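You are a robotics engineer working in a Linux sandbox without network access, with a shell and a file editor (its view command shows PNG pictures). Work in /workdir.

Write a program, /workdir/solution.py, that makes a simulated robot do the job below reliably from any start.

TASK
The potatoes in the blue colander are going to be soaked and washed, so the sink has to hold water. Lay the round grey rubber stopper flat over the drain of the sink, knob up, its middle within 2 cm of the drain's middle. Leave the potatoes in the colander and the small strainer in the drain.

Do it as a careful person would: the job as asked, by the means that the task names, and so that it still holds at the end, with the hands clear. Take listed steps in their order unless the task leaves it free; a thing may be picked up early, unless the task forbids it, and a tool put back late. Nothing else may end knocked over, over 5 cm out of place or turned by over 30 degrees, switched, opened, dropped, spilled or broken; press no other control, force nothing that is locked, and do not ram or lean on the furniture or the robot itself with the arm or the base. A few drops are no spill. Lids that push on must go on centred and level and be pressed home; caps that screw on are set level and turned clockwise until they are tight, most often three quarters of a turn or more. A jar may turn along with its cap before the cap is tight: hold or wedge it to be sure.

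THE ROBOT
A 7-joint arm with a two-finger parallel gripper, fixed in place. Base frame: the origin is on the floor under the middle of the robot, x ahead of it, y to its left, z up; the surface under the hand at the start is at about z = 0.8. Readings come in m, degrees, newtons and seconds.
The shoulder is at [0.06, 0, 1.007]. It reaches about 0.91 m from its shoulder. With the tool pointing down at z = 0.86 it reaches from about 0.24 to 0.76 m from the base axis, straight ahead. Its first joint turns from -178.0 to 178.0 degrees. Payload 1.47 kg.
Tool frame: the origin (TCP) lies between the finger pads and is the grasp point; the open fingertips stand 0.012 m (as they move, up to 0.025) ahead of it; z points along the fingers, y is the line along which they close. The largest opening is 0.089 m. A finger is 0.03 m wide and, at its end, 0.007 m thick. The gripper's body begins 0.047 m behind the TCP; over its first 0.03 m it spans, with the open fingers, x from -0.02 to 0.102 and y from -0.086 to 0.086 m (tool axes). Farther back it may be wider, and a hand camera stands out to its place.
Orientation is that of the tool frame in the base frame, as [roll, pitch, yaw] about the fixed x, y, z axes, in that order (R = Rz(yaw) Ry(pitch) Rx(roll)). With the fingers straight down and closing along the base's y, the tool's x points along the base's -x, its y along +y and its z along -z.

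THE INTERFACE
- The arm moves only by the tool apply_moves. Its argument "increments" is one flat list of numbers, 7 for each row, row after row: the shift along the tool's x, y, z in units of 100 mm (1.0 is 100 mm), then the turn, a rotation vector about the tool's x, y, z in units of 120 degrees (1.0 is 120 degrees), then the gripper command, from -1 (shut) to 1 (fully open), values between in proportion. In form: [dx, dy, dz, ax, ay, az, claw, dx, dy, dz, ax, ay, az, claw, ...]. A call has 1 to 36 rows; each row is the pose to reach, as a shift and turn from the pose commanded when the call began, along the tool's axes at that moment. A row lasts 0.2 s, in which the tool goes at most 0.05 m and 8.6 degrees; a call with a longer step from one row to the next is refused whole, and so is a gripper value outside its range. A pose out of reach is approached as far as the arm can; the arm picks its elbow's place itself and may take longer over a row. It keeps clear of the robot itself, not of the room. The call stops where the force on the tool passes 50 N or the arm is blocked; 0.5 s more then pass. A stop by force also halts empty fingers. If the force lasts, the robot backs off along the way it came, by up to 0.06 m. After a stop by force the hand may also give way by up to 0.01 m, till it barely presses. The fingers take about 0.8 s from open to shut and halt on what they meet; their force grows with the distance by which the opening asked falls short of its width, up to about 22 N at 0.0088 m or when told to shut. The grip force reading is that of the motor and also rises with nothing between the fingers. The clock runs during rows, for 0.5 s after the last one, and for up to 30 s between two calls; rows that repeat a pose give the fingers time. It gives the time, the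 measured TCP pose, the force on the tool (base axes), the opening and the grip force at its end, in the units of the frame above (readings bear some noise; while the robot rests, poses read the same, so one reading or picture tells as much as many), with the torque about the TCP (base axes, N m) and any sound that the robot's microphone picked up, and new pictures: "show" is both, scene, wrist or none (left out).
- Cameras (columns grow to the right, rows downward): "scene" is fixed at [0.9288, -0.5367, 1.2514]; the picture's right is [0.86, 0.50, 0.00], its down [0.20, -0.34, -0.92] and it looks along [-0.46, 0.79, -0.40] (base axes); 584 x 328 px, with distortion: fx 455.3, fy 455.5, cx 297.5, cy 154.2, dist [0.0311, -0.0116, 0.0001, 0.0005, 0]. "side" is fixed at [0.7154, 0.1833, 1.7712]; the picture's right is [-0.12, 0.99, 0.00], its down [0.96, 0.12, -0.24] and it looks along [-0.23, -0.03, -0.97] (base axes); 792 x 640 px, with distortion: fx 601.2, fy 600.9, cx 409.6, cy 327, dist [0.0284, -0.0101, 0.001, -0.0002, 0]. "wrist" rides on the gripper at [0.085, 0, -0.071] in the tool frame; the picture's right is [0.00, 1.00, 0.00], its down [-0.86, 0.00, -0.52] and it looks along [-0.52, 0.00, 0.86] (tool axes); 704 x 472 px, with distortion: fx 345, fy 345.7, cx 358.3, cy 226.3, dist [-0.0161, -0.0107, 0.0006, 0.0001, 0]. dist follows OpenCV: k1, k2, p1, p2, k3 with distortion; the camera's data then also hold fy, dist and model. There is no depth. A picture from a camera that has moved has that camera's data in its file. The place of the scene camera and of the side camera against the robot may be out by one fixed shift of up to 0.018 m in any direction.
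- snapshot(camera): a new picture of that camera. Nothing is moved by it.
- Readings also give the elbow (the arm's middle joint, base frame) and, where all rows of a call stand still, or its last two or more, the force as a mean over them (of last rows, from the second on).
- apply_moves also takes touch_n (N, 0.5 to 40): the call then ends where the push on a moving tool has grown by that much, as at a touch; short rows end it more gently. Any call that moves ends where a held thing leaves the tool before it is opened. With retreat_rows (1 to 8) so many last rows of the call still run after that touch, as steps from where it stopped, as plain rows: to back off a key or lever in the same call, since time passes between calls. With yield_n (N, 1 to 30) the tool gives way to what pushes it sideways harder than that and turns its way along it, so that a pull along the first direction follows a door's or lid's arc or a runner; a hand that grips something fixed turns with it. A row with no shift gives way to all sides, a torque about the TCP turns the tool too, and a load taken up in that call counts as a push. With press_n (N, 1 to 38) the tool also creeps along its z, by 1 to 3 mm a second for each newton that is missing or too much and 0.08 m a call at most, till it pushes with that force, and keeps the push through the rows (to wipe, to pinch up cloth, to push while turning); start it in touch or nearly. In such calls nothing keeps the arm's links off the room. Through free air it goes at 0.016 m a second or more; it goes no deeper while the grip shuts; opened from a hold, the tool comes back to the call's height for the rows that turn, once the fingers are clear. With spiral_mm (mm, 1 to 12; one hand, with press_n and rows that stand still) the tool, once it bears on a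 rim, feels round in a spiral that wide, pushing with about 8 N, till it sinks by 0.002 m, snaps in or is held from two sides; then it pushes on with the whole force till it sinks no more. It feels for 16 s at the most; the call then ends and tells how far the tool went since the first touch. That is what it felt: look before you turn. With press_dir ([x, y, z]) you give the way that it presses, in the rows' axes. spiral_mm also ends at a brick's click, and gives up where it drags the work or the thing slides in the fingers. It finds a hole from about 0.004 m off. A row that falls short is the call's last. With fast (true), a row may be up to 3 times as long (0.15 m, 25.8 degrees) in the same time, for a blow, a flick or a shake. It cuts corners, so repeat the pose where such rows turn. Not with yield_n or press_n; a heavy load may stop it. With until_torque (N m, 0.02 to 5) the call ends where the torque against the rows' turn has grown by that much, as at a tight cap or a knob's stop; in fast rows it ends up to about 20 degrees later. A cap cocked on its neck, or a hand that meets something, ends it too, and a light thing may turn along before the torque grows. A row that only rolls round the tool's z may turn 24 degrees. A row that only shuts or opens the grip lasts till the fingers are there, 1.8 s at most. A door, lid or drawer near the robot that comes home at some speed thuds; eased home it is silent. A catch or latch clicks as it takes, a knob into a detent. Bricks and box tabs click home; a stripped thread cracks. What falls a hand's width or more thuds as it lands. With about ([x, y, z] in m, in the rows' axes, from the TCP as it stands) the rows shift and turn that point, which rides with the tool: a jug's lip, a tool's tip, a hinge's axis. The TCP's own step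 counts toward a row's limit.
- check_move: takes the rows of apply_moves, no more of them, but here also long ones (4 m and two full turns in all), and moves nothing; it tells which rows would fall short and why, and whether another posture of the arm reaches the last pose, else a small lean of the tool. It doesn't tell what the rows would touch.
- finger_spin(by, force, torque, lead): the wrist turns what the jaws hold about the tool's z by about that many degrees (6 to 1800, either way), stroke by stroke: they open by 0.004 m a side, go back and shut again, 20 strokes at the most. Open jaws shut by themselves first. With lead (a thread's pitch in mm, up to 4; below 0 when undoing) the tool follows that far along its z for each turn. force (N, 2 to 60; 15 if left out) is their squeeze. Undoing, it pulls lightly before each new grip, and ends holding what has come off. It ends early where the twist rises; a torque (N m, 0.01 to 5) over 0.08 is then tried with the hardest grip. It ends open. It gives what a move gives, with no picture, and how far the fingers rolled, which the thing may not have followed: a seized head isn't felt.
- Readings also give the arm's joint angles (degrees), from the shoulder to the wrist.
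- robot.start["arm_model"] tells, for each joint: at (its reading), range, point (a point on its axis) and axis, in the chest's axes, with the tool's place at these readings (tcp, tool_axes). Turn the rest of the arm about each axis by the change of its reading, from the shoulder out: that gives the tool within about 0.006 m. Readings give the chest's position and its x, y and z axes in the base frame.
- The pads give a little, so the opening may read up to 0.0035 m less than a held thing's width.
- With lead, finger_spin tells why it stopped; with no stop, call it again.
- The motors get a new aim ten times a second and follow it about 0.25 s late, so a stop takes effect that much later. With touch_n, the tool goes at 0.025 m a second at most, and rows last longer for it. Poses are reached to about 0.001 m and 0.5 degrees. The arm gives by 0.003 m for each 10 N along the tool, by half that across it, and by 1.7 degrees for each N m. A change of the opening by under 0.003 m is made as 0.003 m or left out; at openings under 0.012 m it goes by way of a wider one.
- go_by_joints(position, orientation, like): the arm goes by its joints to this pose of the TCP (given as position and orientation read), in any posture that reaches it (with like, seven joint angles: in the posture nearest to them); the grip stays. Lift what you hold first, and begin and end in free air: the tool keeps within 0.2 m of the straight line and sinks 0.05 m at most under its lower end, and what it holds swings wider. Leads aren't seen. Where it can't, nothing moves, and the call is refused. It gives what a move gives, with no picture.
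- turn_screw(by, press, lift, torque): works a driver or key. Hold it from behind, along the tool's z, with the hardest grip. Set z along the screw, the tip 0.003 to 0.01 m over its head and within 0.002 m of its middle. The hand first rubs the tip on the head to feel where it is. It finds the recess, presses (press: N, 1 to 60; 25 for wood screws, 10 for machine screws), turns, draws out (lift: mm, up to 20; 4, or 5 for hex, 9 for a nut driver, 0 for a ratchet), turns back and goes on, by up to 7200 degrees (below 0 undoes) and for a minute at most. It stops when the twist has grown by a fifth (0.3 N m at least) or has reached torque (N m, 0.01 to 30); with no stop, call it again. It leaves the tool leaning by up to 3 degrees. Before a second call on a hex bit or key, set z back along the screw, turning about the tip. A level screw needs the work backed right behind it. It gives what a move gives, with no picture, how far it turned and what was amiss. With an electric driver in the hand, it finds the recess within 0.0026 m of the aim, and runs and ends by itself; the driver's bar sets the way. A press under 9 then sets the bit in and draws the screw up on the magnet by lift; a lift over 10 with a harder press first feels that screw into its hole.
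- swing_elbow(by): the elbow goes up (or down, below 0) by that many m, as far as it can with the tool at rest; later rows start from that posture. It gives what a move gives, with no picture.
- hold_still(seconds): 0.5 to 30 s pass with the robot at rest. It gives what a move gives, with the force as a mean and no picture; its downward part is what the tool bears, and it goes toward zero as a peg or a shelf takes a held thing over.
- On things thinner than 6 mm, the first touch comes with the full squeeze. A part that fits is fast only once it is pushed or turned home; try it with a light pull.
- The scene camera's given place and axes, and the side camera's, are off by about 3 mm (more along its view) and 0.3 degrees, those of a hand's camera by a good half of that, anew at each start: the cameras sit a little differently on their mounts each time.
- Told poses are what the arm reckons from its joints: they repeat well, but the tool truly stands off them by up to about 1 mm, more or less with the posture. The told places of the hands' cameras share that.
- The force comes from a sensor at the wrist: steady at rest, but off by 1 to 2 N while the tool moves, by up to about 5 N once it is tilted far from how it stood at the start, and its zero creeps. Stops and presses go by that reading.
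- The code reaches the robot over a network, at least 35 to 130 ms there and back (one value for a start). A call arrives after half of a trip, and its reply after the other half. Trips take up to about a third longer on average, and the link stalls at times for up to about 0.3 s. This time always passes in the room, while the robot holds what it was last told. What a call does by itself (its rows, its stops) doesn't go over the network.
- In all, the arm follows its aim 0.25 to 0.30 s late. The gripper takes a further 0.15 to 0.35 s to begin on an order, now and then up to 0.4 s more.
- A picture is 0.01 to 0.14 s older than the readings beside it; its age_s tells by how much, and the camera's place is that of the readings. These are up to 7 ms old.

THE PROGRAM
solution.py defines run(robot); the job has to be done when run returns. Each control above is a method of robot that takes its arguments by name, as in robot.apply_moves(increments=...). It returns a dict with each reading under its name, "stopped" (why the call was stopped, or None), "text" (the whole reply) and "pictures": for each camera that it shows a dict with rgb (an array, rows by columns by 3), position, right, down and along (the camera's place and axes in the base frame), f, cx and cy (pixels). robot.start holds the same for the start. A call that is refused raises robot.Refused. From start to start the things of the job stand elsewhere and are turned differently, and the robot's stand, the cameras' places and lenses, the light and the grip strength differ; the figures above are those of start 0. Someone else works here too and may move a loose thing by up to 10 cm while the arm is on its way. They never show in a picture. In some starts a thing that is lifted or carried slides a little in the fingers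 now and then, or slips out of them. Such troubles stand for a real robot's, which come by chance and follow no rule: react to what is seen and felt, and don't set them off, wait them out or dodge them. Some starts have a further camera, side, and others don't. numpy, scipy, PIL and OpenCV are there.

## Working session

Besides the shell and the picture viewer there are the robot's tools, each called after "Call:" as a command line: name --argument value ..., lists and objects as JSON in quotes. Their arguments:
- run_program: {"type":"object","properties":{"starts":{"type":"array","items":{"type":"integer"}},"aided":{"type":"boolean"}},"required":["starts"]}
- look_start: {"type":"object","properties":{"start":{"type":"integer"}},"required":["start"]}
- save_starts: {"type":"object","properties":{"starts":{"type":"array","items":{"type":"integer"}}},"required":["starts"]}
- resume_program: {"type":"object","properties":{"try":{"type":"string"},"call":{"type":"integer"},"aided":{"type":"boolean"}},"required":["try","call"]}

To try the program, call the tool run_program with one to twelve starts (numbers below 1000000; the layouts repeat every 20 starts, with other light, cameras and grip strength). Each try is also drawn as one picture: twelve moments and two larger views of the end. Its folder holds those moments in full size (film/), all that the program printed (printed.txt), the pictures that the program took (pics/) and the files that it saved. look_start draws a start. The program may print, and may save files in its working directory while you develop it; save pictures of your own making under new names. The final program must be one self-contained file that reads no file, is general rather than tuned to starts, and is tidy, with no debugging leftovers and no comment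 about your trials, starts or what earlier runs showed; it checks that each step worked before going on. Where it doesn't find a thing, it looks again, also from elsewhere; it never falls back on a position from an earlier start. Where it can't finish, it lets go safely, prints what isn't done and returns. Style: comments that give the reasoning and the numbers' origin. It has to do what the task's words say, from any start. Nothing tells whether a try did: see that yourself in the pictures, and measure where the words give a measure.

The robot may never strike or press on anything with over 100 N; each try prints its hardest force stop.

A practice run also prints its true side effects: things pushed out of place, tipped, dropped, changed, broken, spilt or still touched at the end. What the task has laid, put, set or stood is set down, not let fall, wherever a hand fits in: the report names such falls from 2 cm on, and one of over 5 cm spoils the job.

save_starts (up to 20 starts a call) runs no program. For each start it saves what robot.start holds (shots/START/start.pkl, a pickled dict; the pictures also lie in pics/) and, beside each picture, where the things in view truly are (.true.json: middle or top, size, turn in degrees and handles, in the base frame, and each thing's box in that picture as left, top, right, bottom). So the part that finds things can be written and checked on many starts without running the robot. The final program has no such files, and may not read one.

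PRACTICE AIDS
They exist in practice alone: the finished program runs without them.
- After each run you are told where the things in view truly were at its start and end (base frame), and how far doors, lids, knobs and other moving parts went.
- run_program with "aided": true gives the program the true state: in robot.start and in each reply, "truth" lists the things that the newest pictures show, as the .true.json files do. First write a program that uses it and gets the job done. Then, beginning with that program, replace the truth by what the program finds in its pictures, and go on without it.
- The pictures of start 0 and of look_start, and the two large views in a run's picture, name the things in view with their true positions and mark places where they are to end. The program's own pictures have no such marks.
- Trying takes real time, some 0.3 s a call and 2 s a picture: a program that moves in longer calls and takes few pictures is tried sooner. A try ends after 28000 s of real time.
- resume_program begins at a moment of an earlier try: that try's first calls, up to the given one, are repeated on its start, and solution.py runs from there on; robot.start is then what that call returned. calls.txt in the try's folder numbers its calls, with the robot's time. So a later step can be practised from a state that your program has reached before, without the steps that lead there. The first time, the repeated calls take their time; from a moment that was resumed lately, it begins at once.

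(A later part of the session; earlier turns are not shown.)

```bash
cd /workdir; python3 -c "
import pickle,numpy as np,json,glob
for i in range(20):
    s=pickle.load(open(f'shots/{i}/start.pkl','rb'))
    print(i,s['position'],s['orientation'],s['chest_position'] if 'chest_position' in s else '',{c:(p['position'],p['rgb'].shape[:2],p['f']) for c,p in s['pictures'].items()})
    for f in sorted(glob.glob(f'shots/{i}/pics/*.true.json')):
        t=json.load(open(f))
        print('   ',f[-16:],[x for x in (t if isinstance(t,list) else t.get('things',t)) if 'potato' not in str(x) and 'colander' not in str(x)])
"
```

```text
0 [0.3885, -0.0777, 1.0801] [-180.0, 0.0, 179.9]  {'scene': (array([ 0.9288, -0.5367,  1.2514]), (328, 584), 455.3), 'wrist': (array([ 0.3025, -0.0781,  1.1506]), (472, 704), 345.0), 'side': (array([0.7154, 0.1833, 1.7712]), (640, 792), 601.2)}
    _scene.true.json [{'name': 'sink stopper', 'centre': [0.397, 0.403, 0.813], 'size': [0.116, 0.116, 0.027], 'yaw': 93.0, 'tilt': 0, 'foot_top_z': [0.8, 0.827], 'handles': [[0.397, 0.403, 0.82]], 'box': [281, 135, 327, 153]}, {'name': 'sink', 'top': [0.811, 0.214, 0.65], 'size': [0.35, 0.224], 'yaw': -90.0}]
    0_side.true.json [{'name': 'sink stopper', 'centre': [0.397, 0.403, 0.813], 'size': [0.116, 0.116, 0.027], 'yaw': 93.0, 'tilt': 0, 'foot_top_z': [0.8, 0.827], 'handles': [[0.397, 0.403, 0.82]], 'box': [523, 263, 594, 330]}, {'name': 'sink', 'top': [0.811, 0.214, 0.65], 'size': [0.35, 0.224], 'yaw': -90.0}]
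    _wrist.true.json [{'name': 'sink stopper', 'centre': [0.397, 0.403, 0.813], 'size': [0.116, 0.116, 0.027], 'yaw': 93.0, 'tilt': 0, 'foot_top_z': [0.8, 0.827], 'handles': [[0.397, 0.403, 0.82]]}, {'name': 'sink', 'top': [0.811, 0.214, 0.65], 'size': [0.35, 0.224], 'yaw': -90.0}]
1 [0.4481, 0.29, 1.0431] [-180.0, 0.0, 180.0]  {'scene': (array([ 0.9482, -0.5886,  1.1828]), (328, 584), 459.6), 'wrist': (array([0.3626, 0.2903, 1.1137]), (472, 704), 345.0), 'side': (array([ 0.6998, -0.1494,  1.7146]), (640, 792), 712.5)}
    _scene.true.json [{'name': 'sink stopper', 'centre': [0.444, 0.214, 0.813], 'size': [0.116, 0.116, 0.027], 'yaw': 87.0, 'tilt': 0, 'foot_top_z': [0.8, 0.827], 'handles': [[0.444, 0.214, 0.82]], 'box': [245, 158, 298, 179]}, {'name': 'sink', 'top': [0.811, 0.164, 0.65], 'size': [0.35, 0.224], 'yaw': -90.0}, {'name': 'bottle cap', 'centre': [0.671, 0.599, 0.954], 'size': [0.051, 0.051, 0.072], 'yaw': -20.0, 'tilt': 0, 'foot_top_z': [0.918, 0.99], 'box': [416, 66, 439, 97]}, {'name': 'bottle cap', 'centre': [0.616, 0.641, 0.917], 'size': [0.046, 0.046, 0.018], 'yaw': -30.0, 'tilt': 0, 'foot_top_z': [0.908, 0.926], 'box': [400, 85, 416, 95]}, {'name': 'vinegar bottle', 'centre': [0.671, 0.599, 0.88], 'size': [0.047, 0.047, 0.125], 'yaw': -20.0, 'tilt': 0, 'foot_top_z': [0.818, 0.943], 'box': [413, 95, 435, 135]}, {'name': 'sesame oil bottle', 'centre': [0.616, 0.641, 0.87], 'size': [0.045, 0.045, 0.105], 'yaw': -30.0, 'tilt': 0, 'foot_top_z': [0.818, 0.923], 'box': [398, 93, 416, 128]}, {'name': 'bottle cap', 'centre': [0.731, 0.613, 0.981], 'size': [0.037, 0.037, 0.063], 'yaw': 2.0, 'tilt': 0, 'foot_top_z': [0.949, 1.012]}, {'name': 'bottle cap', 'centre': [0.663, 0.656, 0.93], 'size': [0.034, 0.034, 0.018], 'yaw': -50.0, 'tilt': 0, 'foot_top_z': [0.921,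 0.939]}]
    0_side.true.json [{'name': 'sink stopper', 'centre': [0.444, 0.214, 0.813], 'size': [0.116, 0.116, 0.027], 'yaw': 87.0, 'tilt': 0, 'foot_top_z': [0.8, 0.827], 'handles': [[0.444, 0.214, 0.82]], 'box': [363, 205, 445, 280]}, {'name': 'sink', 'top': [0.811, 0.164, 0.65], 'size': [0.35, 0.224], 'yaw': -90.0}, {'name': 'bottle cap', 'centre': [0.671, 0.599, 0.954], 'size': [0.051, 0.051, 0.072], 'yaw': -20.0, 'tilt': 0, 'foot_top_z': [0.918, 0.99], 'box': [690, 23, 751, 90]}, {'name': 'bottle cap', 'centre': [0.616, 0.641, 0.917], 'size': [0.046, 0.046, 0.018], 'yaw': -30.0, 'tilt': 0, 'foot_top_z': [0.908, 0.926], 'box': [668, 16, 707, 53]}, {'name': 'vinegar bottle', 'centre': [0.671, 0.599, 0.88], 'size': [0.047, 0.047, 0.125], 'yaw': -20.0, 'tilt': 0, 'foot_top_z': [0.818, 0.943], 'box': [667, 73, 723, 133]}, {'name': 'sesame oil bottle', 'centre': [0.616, 0.641, 0.87], 'size': [0.045, 0.045, 0.105], 'yaw': -30.0, 'tilt': 0, 'foot_top_z': [0.818, 0.923], 'box': [650, 36, 699, 94]}, {'name': 'bottle cap', 'centre': [0.731, 0.613, 0.981], 'size': [0.037, 0.037, 0.063], 'yaw': 2.0, 'tilt': 0, 'foot_top_z': [0.949, 1.012], 'box': [753, 35, 796, 85]}, {'name': 'bottle cap', 'centre': [0.663, 0.656, 0.93], 'size': [0.034, 0.034, 0.018], 'yaw': -50.0, 'tilt': 0, 'foot_top_z': [0.921, 0.939], 'box': [720, 21, 740, 26]}]
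    _wrist.true.json [{'name': 'sink stopper', 'centre': [0.444, 0.214, 0.813], 'size': [0.116, 0.116, 0.027], 'yaw': 87.0, 'tilt': 0, 'foot_top_z': [0.8, 0.827], 'handles': [[0.444, 0.214, 0.82]], 'box': [211, 51, 341, 182]}, {'name': 'sink', 'top': [0.811, 0.164, 0.65], 'size': [0.35, 0.224], 'yaw': -90.0}, {'name': 'bottle cap', 'centre': [0.671, 0.599, 0.954], 'size': [0.051, 0.051, 0.072], 'yaw': -20.0, 'tilt': 0, 'foot_top_z': [0.918, 0.99], 'box': [646, 374, 733, 481]}, {'name': 'bottle cap', 'centre': [0.616, 0.641, 0.917], 'size': [0.046, 0.046, 0.018], 'yaw': -30.0, 'tilt': 0, 'foot_top_z': [0.908, 0.926], 'box': [712, 333, 735, 377]}, {'name': 'vinegar bottle', 'centre': [0.671, 0.599, 0.88], 'size': [0.047, 0.047, 0.125], 'yaw': -20.0, 'tilt': 0, 'foot_top_z': [0.818, 0.943], 'box': [595, 304, 698, 401]}, {'name': 'sesame oil bottle', 'centre': [0.616, 0.641, 0.87], 'size': [0.045, 0.045, 0.105], 'yaw': -30.0, 'tilt': 0, 'foot_top_z': [0.818, 0.923], 'box': [649, 268, 736, 357]}, {'name': 'bottle cap', 'centre': [0.731, 0.613, 0.981], 'size': [0.037, 0.037, 0.063], 'yaw': 2.0, 'tilt': 0, 'foot_top_z': [0.949, 1.012], 'box': [669, 447, 697, 471]}, {'name': 'bottle cap', 'centre': [0.663, 0.656, 0.93], 'size': [0.034, 0.034, 0.018], 'yaw': -50.0, 'tilt': 0, 'foot_top_z': [0.921, 0.939], 'box': [717, 380, 733, 413]}]
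2 [0.5078, -0.0861, 1.0307] [-179.9, -0.1, 180.0]  {'scene': (array([0.2908, 0.9662, 1.2634]), (328, 584), 459.6), 'wrist': (array([ 0.4225, -0.0851,  1.1015]), (472, 704), 345.0), 'side': (array([0.5865, 0.1516, 1.8237]), (640, 792), 631.5)}
    _scene.true.json [{'name': 'sink stopper', 'centre': [0.303, 0.112, 0.813], 'size': [0.116, 0.116, 0.027], 'yaw': 86.0, 'tilt': 0, 'foot_top_z': [0.8, 0.827], 'handles': [[0.303, 0.112, 0.82]], 'box': [327, 187, 383, 214]}, {'name': 'sink', 'top': [0.811, 0.164, 0.65], 'size': [0.35, 0.224], 'yaw': -90.0}]
    0_side.true.json [{'name': 'sink stopper', 'centre': [0.303, 0.112, 0.813], 'size': [0.116, 0.116, 0.027], 'yaw': 86.0, 'tilt': 0, 'foot_top_z': [0.8, 0.827], 'handles': [[0.303, 0.112, 0.82]], 'box': [462, 250, 532, 318]}, {'name': 'sink', 'top': [0.811, 0.164, 0.65], 'size': [0.35, 0.224], 'yaw': -90.0}]
    _wrist.true.json [{'name': 'sink stopper', 'centre': [0.303, 0.112, 0.813], 'size': [0.116, 0.116, 0.027], 'yaw': 86.0, 'tilt': 0, 'foot_top_z': [0.8, 0.827], 'handles': [[0.303, 0.112, 0.82]]}, {'name': 'sink', 'top': [0.811, 0.164, 0.65], 'size': [0.35, 0.224], 'yaw': -90.0}]
3 [0.3607, 0.1218, 1.0472] [179.9, 0.1, 179.9]  {'scene': (array([0.5355, 0.3777, 1.7998]), (328, 584), 456.1), 'wrist': (array([0.2753, 0.1222, 1.1177]), (472, 704), 345.0), 'side': (array([ 0.7571, -0.872 ,  1.6108]), (640, 792), 870.6)}
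    _scene.true.json [{'name': 'sink stopper', 'centre': [0.342, 0.1, 0.813], 'size': [0.116, 0.116, 0.027], 'yaw': -90.0, 'tilt': 0, 'foot_top_z': [0.8, 0.827], 'handles': [[0.342, 0.1, 0.82]], 'box': [318, 105, 368, 153]}, {'name': 'sink', 'top': [0.811, 0.164, 0.65], 'size': [0.35, 0.224], 'yaw': -90.0}]
    0_side.true.json [{'name': 'sink stopper', 'centre': [0.342, 0.1, 0.813], 'size': [0.116, 0.116, 0.027], 'yaw': -90.0, 'tilt': 0, 'foot_top_z': [0.8, 0.827], 'handles': [[0.342, 0.1, 0.82]], 'box': [304, 332, 381, 379]}, {'name': 'sink', 'top': [0.811, 0.164, 0.65], 'size': [0.35, 0.224], 'yaw': -90.0}]
    _wrist.true.json [{'name': 'sink stopper', 'centre': [0.342, 0.1, 0.813], 'size': [0.116, 0.116, 0.027], 'yaw': -90.0, 'tilt': 0, 'foot_top_z': [0.8, 0.827], 'handles': [[0.342, 0.1, 0.82]], 'box': [266, 33, 398, 168]}, {'name': 'sink', 'top': [0.811, 0.164, 0.65], 'size': [0.35, 0.224], 'yaw': -90.0}]
4 [0.409, 0.1775, 1.1053] [-179.9, -0.1, 180.0]  {'scene': (array([ 0.9111, -0.9975,  1.4036]), (328, 584), 459.6), 'wrist': (array([0.3232, 0.1776, 1.1762]), (472, 704), 345.0), 'side': (array([ 0.6763, -0.0878,  1.79  ]), (640, 792), 572.6)}
    _scene.true.json [{'name': 'sink stopper', 'centre': [0.339, 0.048, 0.813], 'size': [0.116, 0.116, 0.027], 'yaw': 3.0, 'tilt': 0, 'foot_top_z': [0.8, 0.827], 'handles': [[0.339, 0.048, 0.82]], 'box': [233, 166, 274, 185]}, {'name': 'sink', 'top': [0.811, 0.114, 0.65], 'size': [0.35, 0.224], 'yaw': -90.0}]
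    0_side.true.json [{'name': 'sink stopper', 'centre': [0.339, 0.048, 0.813], 'size': [0.116, 0.116, 0.027], 'yaw': 3.0, 'tilt': 0, 'foot_top_z': [0.8, 0.827], 'handles': [[0.339, 0.048, 0.82]], 'box': [342, 235, 406, 296]}, {'name': 'sink', 'top': [0.811, 0.114, 0.65], 'size': [0.35, 0.224], 'yaw': -90.0}]
    _wrist.true.json [{'name': 'sink stopper', 'centre': [0.339, 0.048, 0.813], 'size': [0.116, 0.116, 0.027], 'yaw': 3.0, 'tilt': 0, 'foot_top_z': [0.8, 0.827], 'handles': [[0.339, 0.048, 0.82]], 'box': [161, -35, 284, 98]}, {'name': 'sink', 'top': [0.811, 0.114, 0.65], 'size': [0.35, 0.224], 'yaw': -90.0}]
5 [0.4845, 0.0466, 1.0448] [-180.0, 0.0, 180.0]  {'scene': (array([ 0.9619, -0.6527,  1.1121]), (328, 584), 459.6), 'wrist': (array([0.3989, 0.0462, 1.1156]), (472, 704), 345.0), 'side': (array([0.7593, 0.1872, 1.7818]), (640, 792), 660.5)}
    _scene.true.json [{'name': 'sink stopper', 'centre': [0.395, 0.274, 0.813], 'size': [0.116, 0.116, 0.027], 'yaw': -92.0, 'tilt': 0, 'foot_top_z': [0.8, 0.827], 'handles': [[0.395, 0.274, 0.82]], 'box': [248, 144, 296, 161]}, {'name': 'sink', 'top': [0.811, 0.114, 0.65], 'size': [0.35, 0.224], 'yaw': -90.0}]
    0_side.true.json [{'name': 'sink stopper', 'centre': [0.395, 0.274, 0.813], 'size': [0.116, 0.116, 0.027], 'yaw': -92.0, 'tilt': 0, 'foot_top_z': [0.8, 0.827], 'handles': [[0.395, 0.274, 0.82]], 'box': [495, 284, 571, 355]}, {'name': 'sink', 'top': [0.811, 0.114, 0.65], 'size': [0.35, 0.224], 'yaw': -90.0}]
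    _wrist.true.json [{'name': 'sink stopper', 'centre': [0.395, 0.274, 0.813], 'size': [0.116, 0.116, 0.027], 'yaw': -92.0, 'tilt': 0, 'foot_top_z': [0.8, 0.827], 'handles': [[0.395, 0.274, 0.82]], 'box': [567, -32, 722, 100]}, {'name': 'sink', 'top': [0.811, 0.114, 0.65], 'size': [0.35, 0.224], 'yaw': -90.0}]
6 [0.3732, 0.1188, 1.1064] [180.0, 0.0, 180.0]  {'scene': (array([0.7543, 0.309 , 1.7703]), (328, 584), 374.3), 'wrist': (array([0.2883, 0.1182, 1.1772]), (472, 704), 345.0), 'side': (array([ 0.4519, -0.1954,  2.1055]), (640, 792), 870.6)}
    _scene.true.json [{'name': 'sink stopper', 'centre': [0.377, 0.144, 0.813], 'size': [0.116, 0.116, 0.027], 'yaw': 91.0, 'tilt': 0, 'foot_top_z': [0.8, 0.827], 'handles': [[0.377, 0.144, 0.82]], 'box': [330, 132, 372, 171]}, {'name': 'sink', 'top': [0.811, 0.164, 0.65], 'size': [0.35, 0.224], 'yaw': -90.0}]
    0_side.true.json [{'name': 'sink stopper', 'centre': [0.377, 0.144, 0.813], 'size': [0.116, 0.116, 0.027], 'yaw': 91.0, 'tilt': 0, 'foot_top_z': [0.8, 0.827], 'handles': [[0.377, 0.144, 0.82]], 'box': [312, 292, 388, 366]}, {'name': 'sink', 'top': [0.811, 0.164, 0.65], 'size': [0.35, 0.224], 'yaw': -90.0}]
    _wrist.true.json [{'name': 'sink stopper', 'centre': [0.377, 0.144, 0.813], 'size': [0.116, 0.116, 0.027], 'yaw': 91.0, 'tilt': 0, 'foot_top_z': [0.8, 0.827], 'handles': [[0.377, 0.144, 0.82]], 'box': [326, 54, 436, 166]}, {'name': 'sink', 'top': [0.811, 0.164, 0.65], 'size': [0.35, 0.224], 'yaw': -90.0}]
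7 [0.4086, 0.1127, 1.0415] [-180.0, 0.0, 180.0]  {'scene': (array([0.804 , 0.3713, 1.7541]), (328, 584), 354.2), 'wrist': (array([0.3243, 0.1133, 1.1123]), (472, 704), 345.0), 'side': (array([0.293 , 0.4668, 2.121 ]), (640, 792), 870.6)}
    _scene.true.json [{'name': 'sink stopper', 'centre': [0.34, 0.086, 0.813], 'size': [0.116, 0.116, 0.027], 'yaw': 90.0, 'tilt': 0, 'foot_top_z': [0.8, 0.827], 'handles': [[0.34, 0.086, 0.82]], 'box': [330, 118, 368, 152]}, {'name': 'sink', 'top': [0.811, 0.164, 0.65], 'size': [0.35, 0.224], 'yaw': -90.0}]
    0_side.true.json [{'name': 'sink stopper', 'centre': [0.34, 0.086, 0.813], 'size': [0.116, 0.116, 0.027], 'yaw': 90.0, 'tilt': 0, 'foot_top_z': [0.8, 0.827], 'handles': [[0.34, 0.086, 0.82]], 'box': [426, 338, 500, 409]}, {'name': 'sink', 'top': [0.811, 0.164, 0.65], 'size': [0.35, 0.224], 'yaw': -90.0}]
    _wrist.true.json [{'name': 'sink stopper', 'centre': [0.34, 0.086, 0.813], 'size': [0.116, 0.116, 0.027], 'yaw': 90.0, 'tilt': 0, 'foot_top_z': [0.8, 0.827], 'handles': [[0.34, 0.086, 0.82]], 'box': [249, -35, 396, 118]}, {'name': 'sink', 'top': [0.811, 0.164, 0.65], 'size': [0.35, 0.224], 'yaw': -90.0}]
8 [0.4298, 0.0861, 1.0804] [180.0, 0.0, 180.0]  {'scene': (array([0.7615, 0.2278, 1.7523]), (328, 584), 317.9), 'wrist': (array([0.3441, 0.0858, 1.1514]), (472, 704), 345.0), 'side': (array([0.2686, 0.3184, 2.0826]), (640, 792), 870.6)}
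    _scene.true.json [{'name': 'sink stopper', 'centre': [0.46, 0.253, 0.813], 'size': [0.116, 0.116, 0.027], 'yaw': 180.0, 'tilt': 0, 'foot_top_z': [0.8, 0.827], 'handles': [[0.46, 0.253, 0.82]], 'box': [286, 122, 323, 157]}, {'name': 'sink', 'top': [0.811, 0.264, 0.65], 'size': [0.35, 0.224], 'yaw': -90.0}]
    0_side.true.json [{'name': 'sink stopper', 'centre': [0.46, 0.253, 0.813], 'size': [0.116, 0.116, 0.027], 'yaw': 180.0, 'tilt': 0, 'foot_top_z': [0.8, 0.827], 'handles': [[0.46, 0.253, 0.82]], 'box': [354, 361, 432, 438]}, {'name': 'sink', 'top': [0.811, 0.264, 0.65], 'size': [0.35, 0.224], 'yaw': -90.0}]
    _wrist.true.json [{'name': 'sink stopper', 'centre': [0.46, 0.253, 0.813], 'size': [0.116, 0.116, 0.027], 'yaw': 180.0, 'tilt': 0, 'foot_top_z': [0.8, 0.827], 'handles': [[0.46, 0.253, 0.82]], 'box': [461, 88, 574, 198]}, {'name': 'sink', 'top': [0.811, 0.264, 0.65], 'size': [0.35, 0.224], 'yaw': -90.0}]
9 [0.4165, -0.0705, 1.0816] [-179.9, 0.0, -180.0]  {'scene': (array([0.4909, 0.237 , 1.7941]), (328, 584), 404.9), 'wrist': (array([ 0.3319, -0.0708,  1.1524]), (472, 704), 345.0), 'side': (array([0.2218, 0.8279, 1.4018]), (640, 792), 806.1)}
    _scene.true.json [{'name': 'sink stopper', 'centre': [0.372, 0.29, 0.813], 'size': [0.116, 0.116, 0.027], 'yaw': 91.0, 'tilt': 0, 'foot_top_z': [0.8, 0.827], 'handles': [[0.372, 0.29, 0.82]], 'box': [324, 136, 372, 183]}, {'name': 'sink', 'top': [0.811, 0.164, 0.65], 'size': [0.35, 0.224], 'yaw': -90.0}]
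    0_side.true.json [{'name': 'sink stopper', 'centre': [0.372, 0.29, 0.813], 'size': [0.116, 0.116, 0.027], 'yaw': 91.0, 'tilt': 0, 'foot_top_z': [0.8, 0.827], 'handles': [[0.372, 0.29, 0.82]], 'box': [356, 405, 473, 492]}, {'name': 'sink', 'top': [0.811, 0.164, 0.65], 'size': [0.35, 0.224], 'yaw': -90.0}]
    _wrist.true.json [{'name': 'sink stopper', 'centre': [0.372, 0.29, 0.813], 'size': [0.116, 0.116, 0.027], 'yaw': 91.0, 'tilt': 0, 'foot_top_z': [0.8, 0.827], 'handles': [[0.372, 0.29, 0.82]], 'box': [666, 8, 735, 132]}, {'name': 'sink', 'top': [0.811, 0.164, 0.65], 'size': [0.35, 0.224], 'yaw': -90.0}]
10 [0.3529, 0.3977, 1.0042] [180.0, 0.0, 179.9]  {'scene': (array([ 0.8893, -0.6165,  1.247 ]), (328, 584), 459.6), 'wrist': (array([0.2679, 0.3968, 1.075 ]), (472, 704), 345.0), 'side': (array([0.7017, 0.141 , 1.8013]), (640, 792), 524.6)}
    _scene.true.json [{'name': 'sink stopper', 'centre': [0.425, 0.191, 0.813], 'size': [0.116, 0.116, 0.027], 'yaw': -88.0, 'tilt': 0, 'foot_top_z': [0.8, 0.827], 'handles': [[0.425, 0.191, 0.82]], 'box': [251, 151, 303, 175]}, {'name': 'sink', 'top': [0.811, 0.114, 0.65], 'size': [0.35, 0.224], 'yaw': -90.0}, {'name': 'bottle cap', 'centre': [0.616, 0.591, 0.917], 'size': [0.046, 0.046, 0.018], 'yaw': -30.0, 'tilt': 0, 'foot_top_z': [0.908, 0.926], 'box': [402, 75, 419, 86]}, {'name': 'sesame oil bottle', 'centre': [0.616, 0.591, 0.87], 'size': [0.045, 0.045, 0.105], 'yaw': -30.0, 'tilt': 0, 'foot_top_z': [0.818, 0.923], 'box': [399, 84, 419, 117]}, {'name': 'bottle cap', 'centre': [0.671, 0.549, 0.954], 'size': [0.051, 0.051, 0.072], 'yaw': -20.0, 'tilt': 0, 'foot_top_z': [0.918, 0.99], 'box': [418, 56, 442, 89]}, {'name': 'vinegar bottle', 'centre': [0.671, 0.549, 0.88], 'size': [0.047, 0.047, 0.125], 'yaw': -20.0, 'tilt': 0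, 'foot_top_z': [0.818, 0.943], 'box': [415, 87, 438, 126]}, {'name': 'bottle cap', 'centre': [0.663, 0.606, 0.93], 'size': [0.034, 0.034, 0.018], 'yaw': -50.0, 'tilt': 0, 'foot_top_z': [0.921, 0.939]}, {'name': 'chilli oil bottle', 'centre': [0.663, 0.606, 0.877], 'size': [0.043, 0.043, 0.118], 'yaw': -50.0, 'tilt': 0, 'foot_top_z': [0.818, 0.936]}, {'name': 'jar lid', 'centre': [0.638, 0.678, 0.902], 'size': [0.044, 0.044, 0.018], 'yaw': -90.0, 'tilt': 0, 'foot_top_z': [0.893, 0.911]}, {'name': 'bottle cap', 'centre': [0.731, 0.563, 0.981], 'size': [0.037, 0.037, 0.063], 'yaw': 2.0, 'tilt': 0, 'foot_top_z': [0.949, 1.012], 'box': [448, 50, 466, 77]}, {'name': 'pepper jar', 'centre': [0.638, 0.678, 0.863], 'size': [0.045, 0.045, 0.09], 'yaw': -90.0, 'tilt': 0, 'foot_top_z': [0.818, 0.908]}, {'name': 'bottle cap', 'centre': [0.711, 0.631, 1.035], 'size': [0.032, 0.032, 0.022], 'yaw': -10.0, 'tilt': 0, 'foot_top_z': [1.024, 1.046], 'box': [450, 30, 465, 41]}, {'name': 'oyster sauce bottle', 'centre': [0.731, 0.563, 0.897], 'size': [0.062, 0.062, 0.158], 'yaw': 2.0, 'tilt': 0, 'foot_top_z': [0.818, 0.976], 'box': [436, 76, 466, 129]}, {'name': 'soy sauce bottle', 'centre': [0.711, 0.631, 0.93], 'size': [0.058, 0.058, 0.225], 'yaw': -10.0, 'tilt': 0, 'foot_top_z': [0.818, 1.043], 'box': [434, 40, 464, 117]}, {'name': 'turntable tray', 'centre': [0.691, 0.628, 0.82], 'handles': [[0.691, 0.512, 0.847]], 'moves': 'turns', 'axis': [0.0, 0.0, 1.0], 'pivot': [0.691, 0.628, 0.813], 'now': -0.0, 'shut_open': [0.0, 360.0], 'box': [395, 96, 486, 132]}]
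< truncated lines 43-44 >
..._top_z': [0.818, 0.976], 'box': [459, 419, 483, 483]}, {'name': 'soy sauce bottle', 'centre': [0.711, 0.631, 0.93], 'size': [0.058, 0.058, 0.225], 'yaw': -10.0, 'tilt': 0, 'foot_top_z': [0.818, 1.043], 'box': [527, 459, 549, 484]}, {'name': 'turntable tray', 'centre': [0.691, 0.628, 0.82], 'handles': [[0.691, 0.512, 0.847]], 'moves': 'turns', 'axis': [0.0, 0.0, 1.0], 'pivot': [0.691, 0.628, 0.813], 'now': -0.0, 'shut_open': [0.0, 360.0], 'box': [447, 342, 654, 464]}]
11 [0.4262, -0.0021, 1.0128] [180.0, 0.1, 179.9]  {'scene': (array([0.4229, 0.0863, 1.8175]), (328, 584), 459.6), 'wrist': (array([ 0.3406, -0.0019,  1.0832]), (472, 704), 345.0), 'side': (array([0.0557, 0.8296, 1.8918]), (640, 792), 870.6)}
    _scene.true.json [{'name': 'sink stopper', 'centre': [0.331, 0.274, 0.813], 'size': [0.116, 0.116, 0.027], 'yaw': 88.0, 'tilt': 0, 'foot_top_z': [0.8, 0.827], 'handles': [[0.331, 0.274, 0.82]], 'box': [217, 121, 269, 173]}, {'name': 'sink', 'top': [0.811, 0.164, 0.65], 'size': [0.35, 0.224], 'yaw': -90.0}]
    0_side.true.json [{'name': 'sink stopper', 'centre': [0.331, 0.274, 0.813], 'size': [0.116, 0.116, 0.027], 'yaw': 88.0, 'tilt': 0, 'foot_top_z': [0.8, 0.827], 'handles': [[0.331, 0.274, 0.82]], 'box': [382, 388, 463, 459]}, {'name': 'sink', 'top': [0.811, 0.164, 0.65], 'size': [0.35, 0.224], 'yaw': -90.0}]
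    _wrist.true.json [{'name': 'sink stopper', 'centre': [0.331, 0.274, 0.813], 'size': [0.116, 0.116, 0.027], 'yaw': 88.0, 'tilt': 0, 'foot_top_z': [0.8, 0.827], 'handles': [[0.331, 0.274, 0.82]], 'box': [651, -27, 733, 95]}, {'name': 'sink', 'top': [0.811, 0.164, 0.65], 'size': [0.35, 0.224], 'yaw': -90.0}]
12 [0.4532, 0.2478, 1.0192] [180.0, 0.0, 180.0]  {'scene': (array([ 0.534 , -0.0929,  1.772 ]), (328, 584), 459.6), 'wrist': (array([0.3675, 0.248 , 1.0898]), (472, 704), 345.0), 'side': (array([0.1918, 0.4899, 2.103 ]), (640, 792), 870.6)}
    _scene.true.json [{'name': 'sink stopper', 'centre': [0.338, 0.152, 0.813], 'size': [0.116, 0.116, 0.027], 'yaw': -93.0, 'tilt': 0, 'foot_top_z': [0.8, 0.827], 'handles': [[0.338, 0.152, 0.82]], 'box': [165, 162, 220, 215]}, {'name': 'sink', 'top': [0.811, 0.214, 0.65], 'size': [0.35, 0.224], 'yaw': -90.0}]
    0_side.true.json [{'name': 'sink stopper', 'centre': [0.338, 0.152, 0.813], 'size': [0.116, 0.116, 0.027], 'yaw': -93.0, 'tilt': 0, 'foot_top_z': [0.8, 0.827], 'handles': [[0.338, 0.152, 0.82]], 'box': [410, 359, 485, 432]}, {'name': 'sink', 'top': [0.811, 0.214, 0.65], 'size': [0.35, 0.224], 'yaw': -90.0}]
    _wrist.true.json [{'name': 'sink stopper', 'centre': [0.338, 0.152, 0.813], 'size': [0.116, 0.116, 0.027], 'yaw': -93.0, 'tilt': 0, 'foot_top_z': [0.8, 0.827], 'handles': [[0.338, 0.152, 0.82]], 'box': [131, -35, 302, 57]}, {'name': 'sink', 'top': [0.811, 0.214, 0.65], 'size': [0.35, 0.224], 'yaw': -90.0}]
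13 [0.446, 0.1233, 1.0153] [179.8, 0.0, 179.8]  {'scene': (array([ 0.3343, -0.1683,  2.153 ]), (328, 584), 459.6), 'wrist': (array([0.3604, 0.1225, 1.0855]), (472, 704), 345.0), 'side': (array([0.5784, 0.4085, 1.8166]), (640, 792), 759.3)}
    _scene.true.json [{'name': 'sink stopper', 'centre': [0.265, 0.197, 0.813], 'size': [0.116, 0.116, 0.027], 'yaw': 88.0, 'tilt': 0, 'foot_top_z': [0.8, 0.827], 'handles': [[0.265, 0.197, 0.82]], 'box': [226, 148, 264, 183]}, {'name': 'sink', 'top': [0.811, 0.164, 0.65], 'size': [0.35, 0.224], 'yaw': -90.0}]
    0_side.true.json [{'name': 'sink stopper', 'centre': [0.265, 0.197, 0.813], 'size': [0.116, 0.116, 0.027], 'yaw': 88.0, 'tilt': 0, 'foot_top_z': [0.8, 0.827], 'handles': [[0.265, 0.197, 0.82]], 'box': [499, 281, 583, 360]}, {'name': 'sink', 'top': [0.811, 0.164, 0.65], 'size': [0.35, 0.224], 'yaw': -90.0}]
    _wrist.true.json [{'name': 'sink stopper', 'centre': [0.265, 0.197, 0.813], 'size': [0.116, 0.116, 0.027], 'yaw': 88.0, 'tilt': 0, 'foot_top_z': [0.8, 0.827], 'handles': [[0.265, 0.197, 0.82]]}, {'name': 'sink', 'top': [0.811, 0.164, 0.65], 'size': [0.35, 0.224], 'yaw': -90.0}]
14 [0.3869, 0.0608, 1.1057] [180.0, 0.0, 179.9]  {'scene': (array([0.7559, 0.2239, 1.7905]), (328, 584), 459.6), 'wrist': (array([0.3015, 0.0615, 1.1765]), (472, 704), 345.0), 'side': (array([0.262 , 0.4284, 2.1266]), (640, 792), 870.6)}
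    _scene.true.json [{'name': 'sink stopper', 'centre': [0.319, 0.014, 0.813], 'size': [0.116, 0.116, 0.027], 'yaw': -178.0, 'tilt': 0, 'foot_top_z': [0.8, 0.827], 'handles': [[0.319, 0.014, 0.82]], 'box': [351, 34, 402, 82]}, {'name': 'sink', 'top': [0.811, 0.164, 0.65], 'size': [0.35, 0.224], 'yaw': -90.0}]
    0_side.true.json [{'name': 'sink stopper', 'centre': [0.319, 0.014, 0.813], 'size': [0.116, 0.116, 0.027], 'yaw': -178.0, 'tilt': 0, 'foot_top_z': [0.8, 0.827], 'handles': [[0.319, 0.014, 0.82]], 'box': [447, 325, 520, 395]}, {'name': 'sink', 'top': [0.811, 0.164, 0.65], 'size': [0.35, 0.224], 'yaw': -90.0}]
    _wrist.true.json [{'name': 'sink stopper', 'centre': [0.319, 0.014, 0.813], 'size': [0.116, 0.116, 0.027], 'yaw': -178.0, 'tilt': 0, 'foot_top_z': [0.8, 0.827], 'handles': [[0.319, 0.014, 0.82]], 'box': [249, -32, 370, 103]}, {'name': 'sink', 'top': [0.811, 0.164, 0.65], 'size': [0.35, 0.224], 'yaw': -90.0}]
15 [0.4764, 0.2207, 1.0293] [-179.9, -0.1, -179.9]  {'scene': (array([ 0.8911, -0.6379,  1.2096]), (328, 584), 459.6), 'wrist': (array([0.3916, 0.22  , 1.0999]), (472, 704), 345.0), 'side': (array([ 0.6989, -0.0426,  1.7926]), (640, 792), 827.1)}
    _scene.true.json [{'name': 'sink stopper', 'centre': [0.311, 0.058, 0.813], 'size': [0.116, 0.116, 0.027], 'yaw': 3.0, 'tilt': 0, 'foot_top_z': [0.8, 0.827], 'handles': [[0.311, 0.058, 0.82]], 'box': [164, 170, 221, 192]}, {'name': 'sink', 'top': [0.811, 0.164, 0.65], 'size': [0.35, 0.224], 'yaw': -90.0}, {'name': 'bottle cap', 'centre': [0.671, 0.599, 0.954], 'size': [0.051, 0.051, 0.072], 'yaw': -20.0, 'tilt': 0, 'foot_top_z': [0.918, 0.99], 'box': [412, 62, 435, 92]}]
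    0_side.true.json [{'name': 'sink stopper', 'centre': [0.311, 0.058, 0.813], 'size': [0.116, 0.116, 0.027], 'yaw': 3.0, 'tilt': 0, 'foot_top_z': [0.8, 0.827], 'handles': [[0.311, 0.058, 0.82]], 'box': [212, 149, 306, 238]}, {'name': 'sink', 'top': [0.811, 0.164, 0.65], 'size': [0.35, 0.224], 'yaw': -90.0}, {'name': 'bottle cap', 'centre': [0.671, 0.599, 0.954], 'size': [0.051, 0.051, 0.072], 'yaw': -20.0, 'tilt': 0, 'foot_top_z': [0.918, 0.99], 'box': [790, 21, 822, 85]}]
    _wrist.true.json [{'name': 'sink stopper', 'centre': [0.311, 0.058, 0.813], 'size': [0.116, 0.116, 0.027], 'yaw': 3.0, 'tilt': 0, 'foot_top_z': [0.8, 0.827], 'handles': [[0.311, 0.058, 0.82]], 'box': [90, -32, 168, -16]}, {'name': 'sink', 'top': [0.811, 0.164, 0.65], 'size': [0.35, 0.224], 'yaw': -90.0}, {'name': 'bottle cap', 'centre': [0.671, 0.599, 0.954], 'size': [0.051, 0.051, 0.072], 'yaw': -20.0, 'tilt': 0, 'foot_top_z': [0.918, 0.99]}]
16 [0.2905, 0.3427, 1.078] [-180.0, 0.0, -180.0]  {'scene': (array([ 0.962 , -0.5852,  1.1704]), (328, 584), 459.6), 'wrist': (array([0.2062, 0.3424, 1.1488]), (472, 704), 345.0), 'side': (array([0.61  , 0.0367, 1.7731]), (640, 792), 616.9)}
    _scene.true.json [{'name': 'sink stopper', 'centre': [0.439, 0.283, 0.813], 'size': [0.116, 0.116, 0.027], 'yaw': -87.0, 'tilt': 0, 'foot_top_z': [0.8, 0.827], 'handles': [[0.439, 0.283, 0.82]], 'box': [256, 147, 305, 168]}, {'name': 'sink', 'top': [0.811, 0.164, 0.65], 'size': [0.35, 0.224], 'yaw': -90.0}]
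    0_side.true.json [{'name': 'sink stopper', 'centre': [0.439, 0.283, 0.813], 'size': [0.116, 0.116, 0.027], 'yaw': -87.0, 'tilt': 0, 'foot_top_z': [0.8, 0.827], 'handles': [[0.439, 0.283, 0.82]], 'box': [396, 222, 468, 291]}, {'name': 'sink', 'top': [0.811, 0.164, 0.65], 'size': [0.35, 0.224], 'yaw': -90.0}]
    _wrist.true.json [{'name': 'sink stopper', 'centre': [0.439, 0.283, 0.813], 'size': [0.116, 0.116, 0.027], 'yaw': -87.0, 'tilt': 0, 'foot_top_z': [0.8, 0.827], 'handles': [[0.439, 0.283, 0.82]], 'box': [263, 199, 358, 279]}, {'name': 'sink', 'top': [0.811, 0.164, 0.65], 'size': [0.35, 0.224], 'yaw': -90.0}]
17 [0.3041, 0.3182, 1.0679] [-180.0, 0.0, 180.0]  {'scene': (array([ 1.0112, -0.5854,  1.1908]), (328, 584), 459.6), 'wrist': (array([0.219 , 0.3188, 1.1386]), (472, 704), 345.0), 'side': (array([0.855 , 0.1727, 1.7818]), (640, 792), 607.4)}
    _scene.true.json [{'name': 'sink stopper', 'centre': [0.248, 0.079, 0.813], 'size': [0.116, 0.116, 0.027], 'yaw': -178.0, 'tilt': 0, 'foot_top_z': [0.8, 0.827], 'handles': [[0.248, 0.079, 0.82]], 'box': [155, 156, 207, 176]}, {'name': 'sink', 'top': [0.811, 0.164, 0.65], 'size': [0.35, 0.224], 'yaw': -90.0}]
    0_side.true.json [{'name': 'sink stopper', 'centre': [0.248, 0.079, 0.813], 'size': [0.116, 0.116, 0.027], 'yaw': -178.0, 'tilt': 0, 'foot_top_z': [0.8, 0.827], 'handles': [[0.248, 0.079, 0.82]], 'box': [333, 165, 396, 219]}, {'name': 'sink', 'top': [0.811, 0.164, 0.65], 'size': [0.35, 0.224], 'yaw': -90.0}]
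    _wrist.true.json [{'name': 'sink stopper', 'centre': [0.248, 0.079, 0.813], 'size': [0.116, 0.116, 0.027], 'yaw': -178.0, 'tilt': 0, 'foot_top_z': [0.8, 0.827], 'handles': [[0.248, 0.079, 0.82]], 'box': [18, -19, 157, 128]}, {'name': 'sink', 'top': [0.811, 0.164, 0.65], 'size': [0.35, 0.224], 'yaw': -90.0}]
18 [0.4069, -0.2059, 1.0753] [179.9, 0.0, 179.7]  {'scene': (array([0.1781, 0.7956, 1.2379]), (328, 584), 459.6), 'wrist': (array([ 0.3218, -0.2064,  1.146 ]), (472, 704), 345.0), 'side': (array([ 0.6517, -0.0101,  1.7632]), (640, 792), 582.4)}
    _scene.true.json [{'name': 'sink stopper', 'centre': [0.407, 0.041, 0.813], 'size': [0.116, 0.116, 0.027], 'yaw': -178.0, 'tilt': 0, 'foot_top_z': [0.8, 0.827], 'handles': [[0.407, 0.041, 0.82]], 'box': [292, 197, 351, 227]}, {'name': 'sink', 'top': [0.811, 0.164, 0.65], 'size': [0.35, 0.224], 'yaw': -90.0}, {'name': 'nail brush', 'centre': [0.53, -0.52, 0.817], 'size': [0.095, 0.036, 0.034], 'yaw': -75.0, 'tilt': 0, 'foot_top_z': [0.8, 0.834], 'box': [334, 107, 347, 126]}]
    0_side.true.json [{'name': 'sink stopper', 'centre': [0.407, 0.041, 0.813], 'size': [0.116, 0.116, 0.027], 'yaw': -178.0, 'tilt': 0, 'foot_top_z': [0.8, 0.827], 'handles': [[0.407, 0.041, 0.82]], 'box': [352, 248, 422, 316]}, {'name': 'sink', 'top': [0.811, 0.164, 0.65], 'size': [0.35, 0.224], 'yaw': -90.0}, {'name': 'nail brush', 'centre': [0.53, -0.52, 0.817], 'size': [0.095, 0.036, 0.034], 'yaw': -75.0, 'tilt': 0, 'foot_top_z': [0.8, 0.834], 'box': [45, 460, 111, 513]}]
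    _wrist.true.json [{'name': 'sink stopper', 'centre': [0.407, 0.041, 0.813], 'size': [0.116, 0.116, 0.027], 'yaw': -178.0, 'tilt': 0, 'foot_top_z': [0.8, 0.827], 'handles': [[0.407, 0.041, 0.82]], 'box': [545, 55, 669, 176]}, {'name': 'sink', 'top': [0.811, 0.164, 0.65], 'size': [0.35, 0.224], 'yaw': -90.0}, {'name': 'nail brush', 'centre': [0.53, -0.52, 0.817], 'size': [0.095, 0.036, 0.034], 'yaw': -75.0, 'tilt': 0, 'foot_top_z': [0.8, 0.834], 'box': [34, 211, 125, 262]}]
19 [0.263, 0.4017, 1.0111] [-180.0, 0.0, 179.9]  {'scene': (array([0.625 , 0.0475, 1.8218]), (328, 584), 329.0), 'wrist': (array([0.1777, 0.4027, 1.082 ]), (472, 704), 345.0), 'side': (array([0.5058, 1.2291, 1.6816]), (640, 792), 870.6)}
    _scene.true.json [{'name': 'sink stopper', 'centre': [0.332, 0.047, 0.813], 'size': [0.116, 0.116, 0.027], 'yaw': -179.0, 'tilt': 0, 'foot_top_z': [0.8, 0.827], 'handles': [[0.332, 0.047, 0.82]], 'box': [223, 115, 260, 151]}, {'name': 'sink', 'top': [0.811, 0.164, 0.65], 'size': [0.35, 0.224], 'yaw': -90.0}, {'name': 'bottle cap', 'centre': [0.616, 0.641, 0.917], 'size': [0.046, 0.046, 0.018], 'yaw': -30.0, 'tilt': 0, 'foot_top_z': [0.908, 0.926], 'box': [453, 72, 472, 89]}]
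    0_side.true.json [{'name': 'sink stopper', 'centre': [0.332, 0.047, 0.813], 'size': [0.116, 0.116, 0.027], 'yaw': -179.0, 'tilt': 0, 'foot_top_z': [0.8, 0.827], 'handles': [[0.332, 0.047, 0.82]], 'box': [524, 338, 594, 380]}, {'name': 'sink', 'top': [0.811, 0.164, 0.65], 'size': [0.35, 0.224], 'yaw': -90.0}, {'name': 'bottle cap', 'centre': [0.616, 0.641, 0.917], 'size': [0.046, 0.046, 0.018], 'yaw': -30.0, 'tilt': 0, 'foot_top_z': [0.908, 0.926], 'box': [323, 574, 367, 621]}]
    _wrist.true.json [{'name': 'sink stopper', 'centre': [0.332, 0.047, 0.813], 'size': [0.116, 0.116, 0.027], 'yaw': -179.0, 'tilt': 0, 'foot_top_z': [0.8, 0.827], 'handles': [[0.332, 0.047, 0.82]], 'box': [-19, 159, 50, 262]}, {'name': 'sink', 'top': [0.811, 0.164, 0.65], 'size': [0.35, 0.224], 'yaw': -90.0}, {'name': 'bottle cap', 'centre': [0.616, 0.641, 0.917], 'size': [0.046, 0.046, 0.018], 'yaw': -30.0, 'tilt': 0, 'foot_top_z': [0.908, 0.926]}]
```

```bash
cd /workdir; mkdir -p dev; cat > dev/mont.py <<'E'
import cv2,numpy as np,sys
def mont(files,out,cols,w):
    ims=[]
    for f in files:
        im=cv2.imread(f) if isinstance(f,str) else f
        im=cv2.resize(im,(w,int(im.shape[0]*w/im.shape[1])),interpolation=cv2.INTER_AREA); ims.append(im)
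    h=max(i.shape[0] for i in ims)
    rows=(len(ims)+cols-1)//cols
    M=np.zeros((rows*h,cols*w,3),np.uint8)
    for k,i in enumerate(ims):
        M[k//cols*h:k//cols*h+i.shape[0],k%cols*w:k%cols*w+w]=i
        cv2.putText(M,str(k),(k%cols*w+4,k//cols*h+16),0,0.55,(0,255,255),2)
    cv2.imwrite(out,M)
if __name__=='__main__':
    for c in ['scene','side','wrist']:
        mont([f'shots/{i}/pics/000_{c}.png' for i in range(20)],f'dev/m_{c}.png',4,480)
E
python3 dev/mont.py
```

```text
(no output)
```

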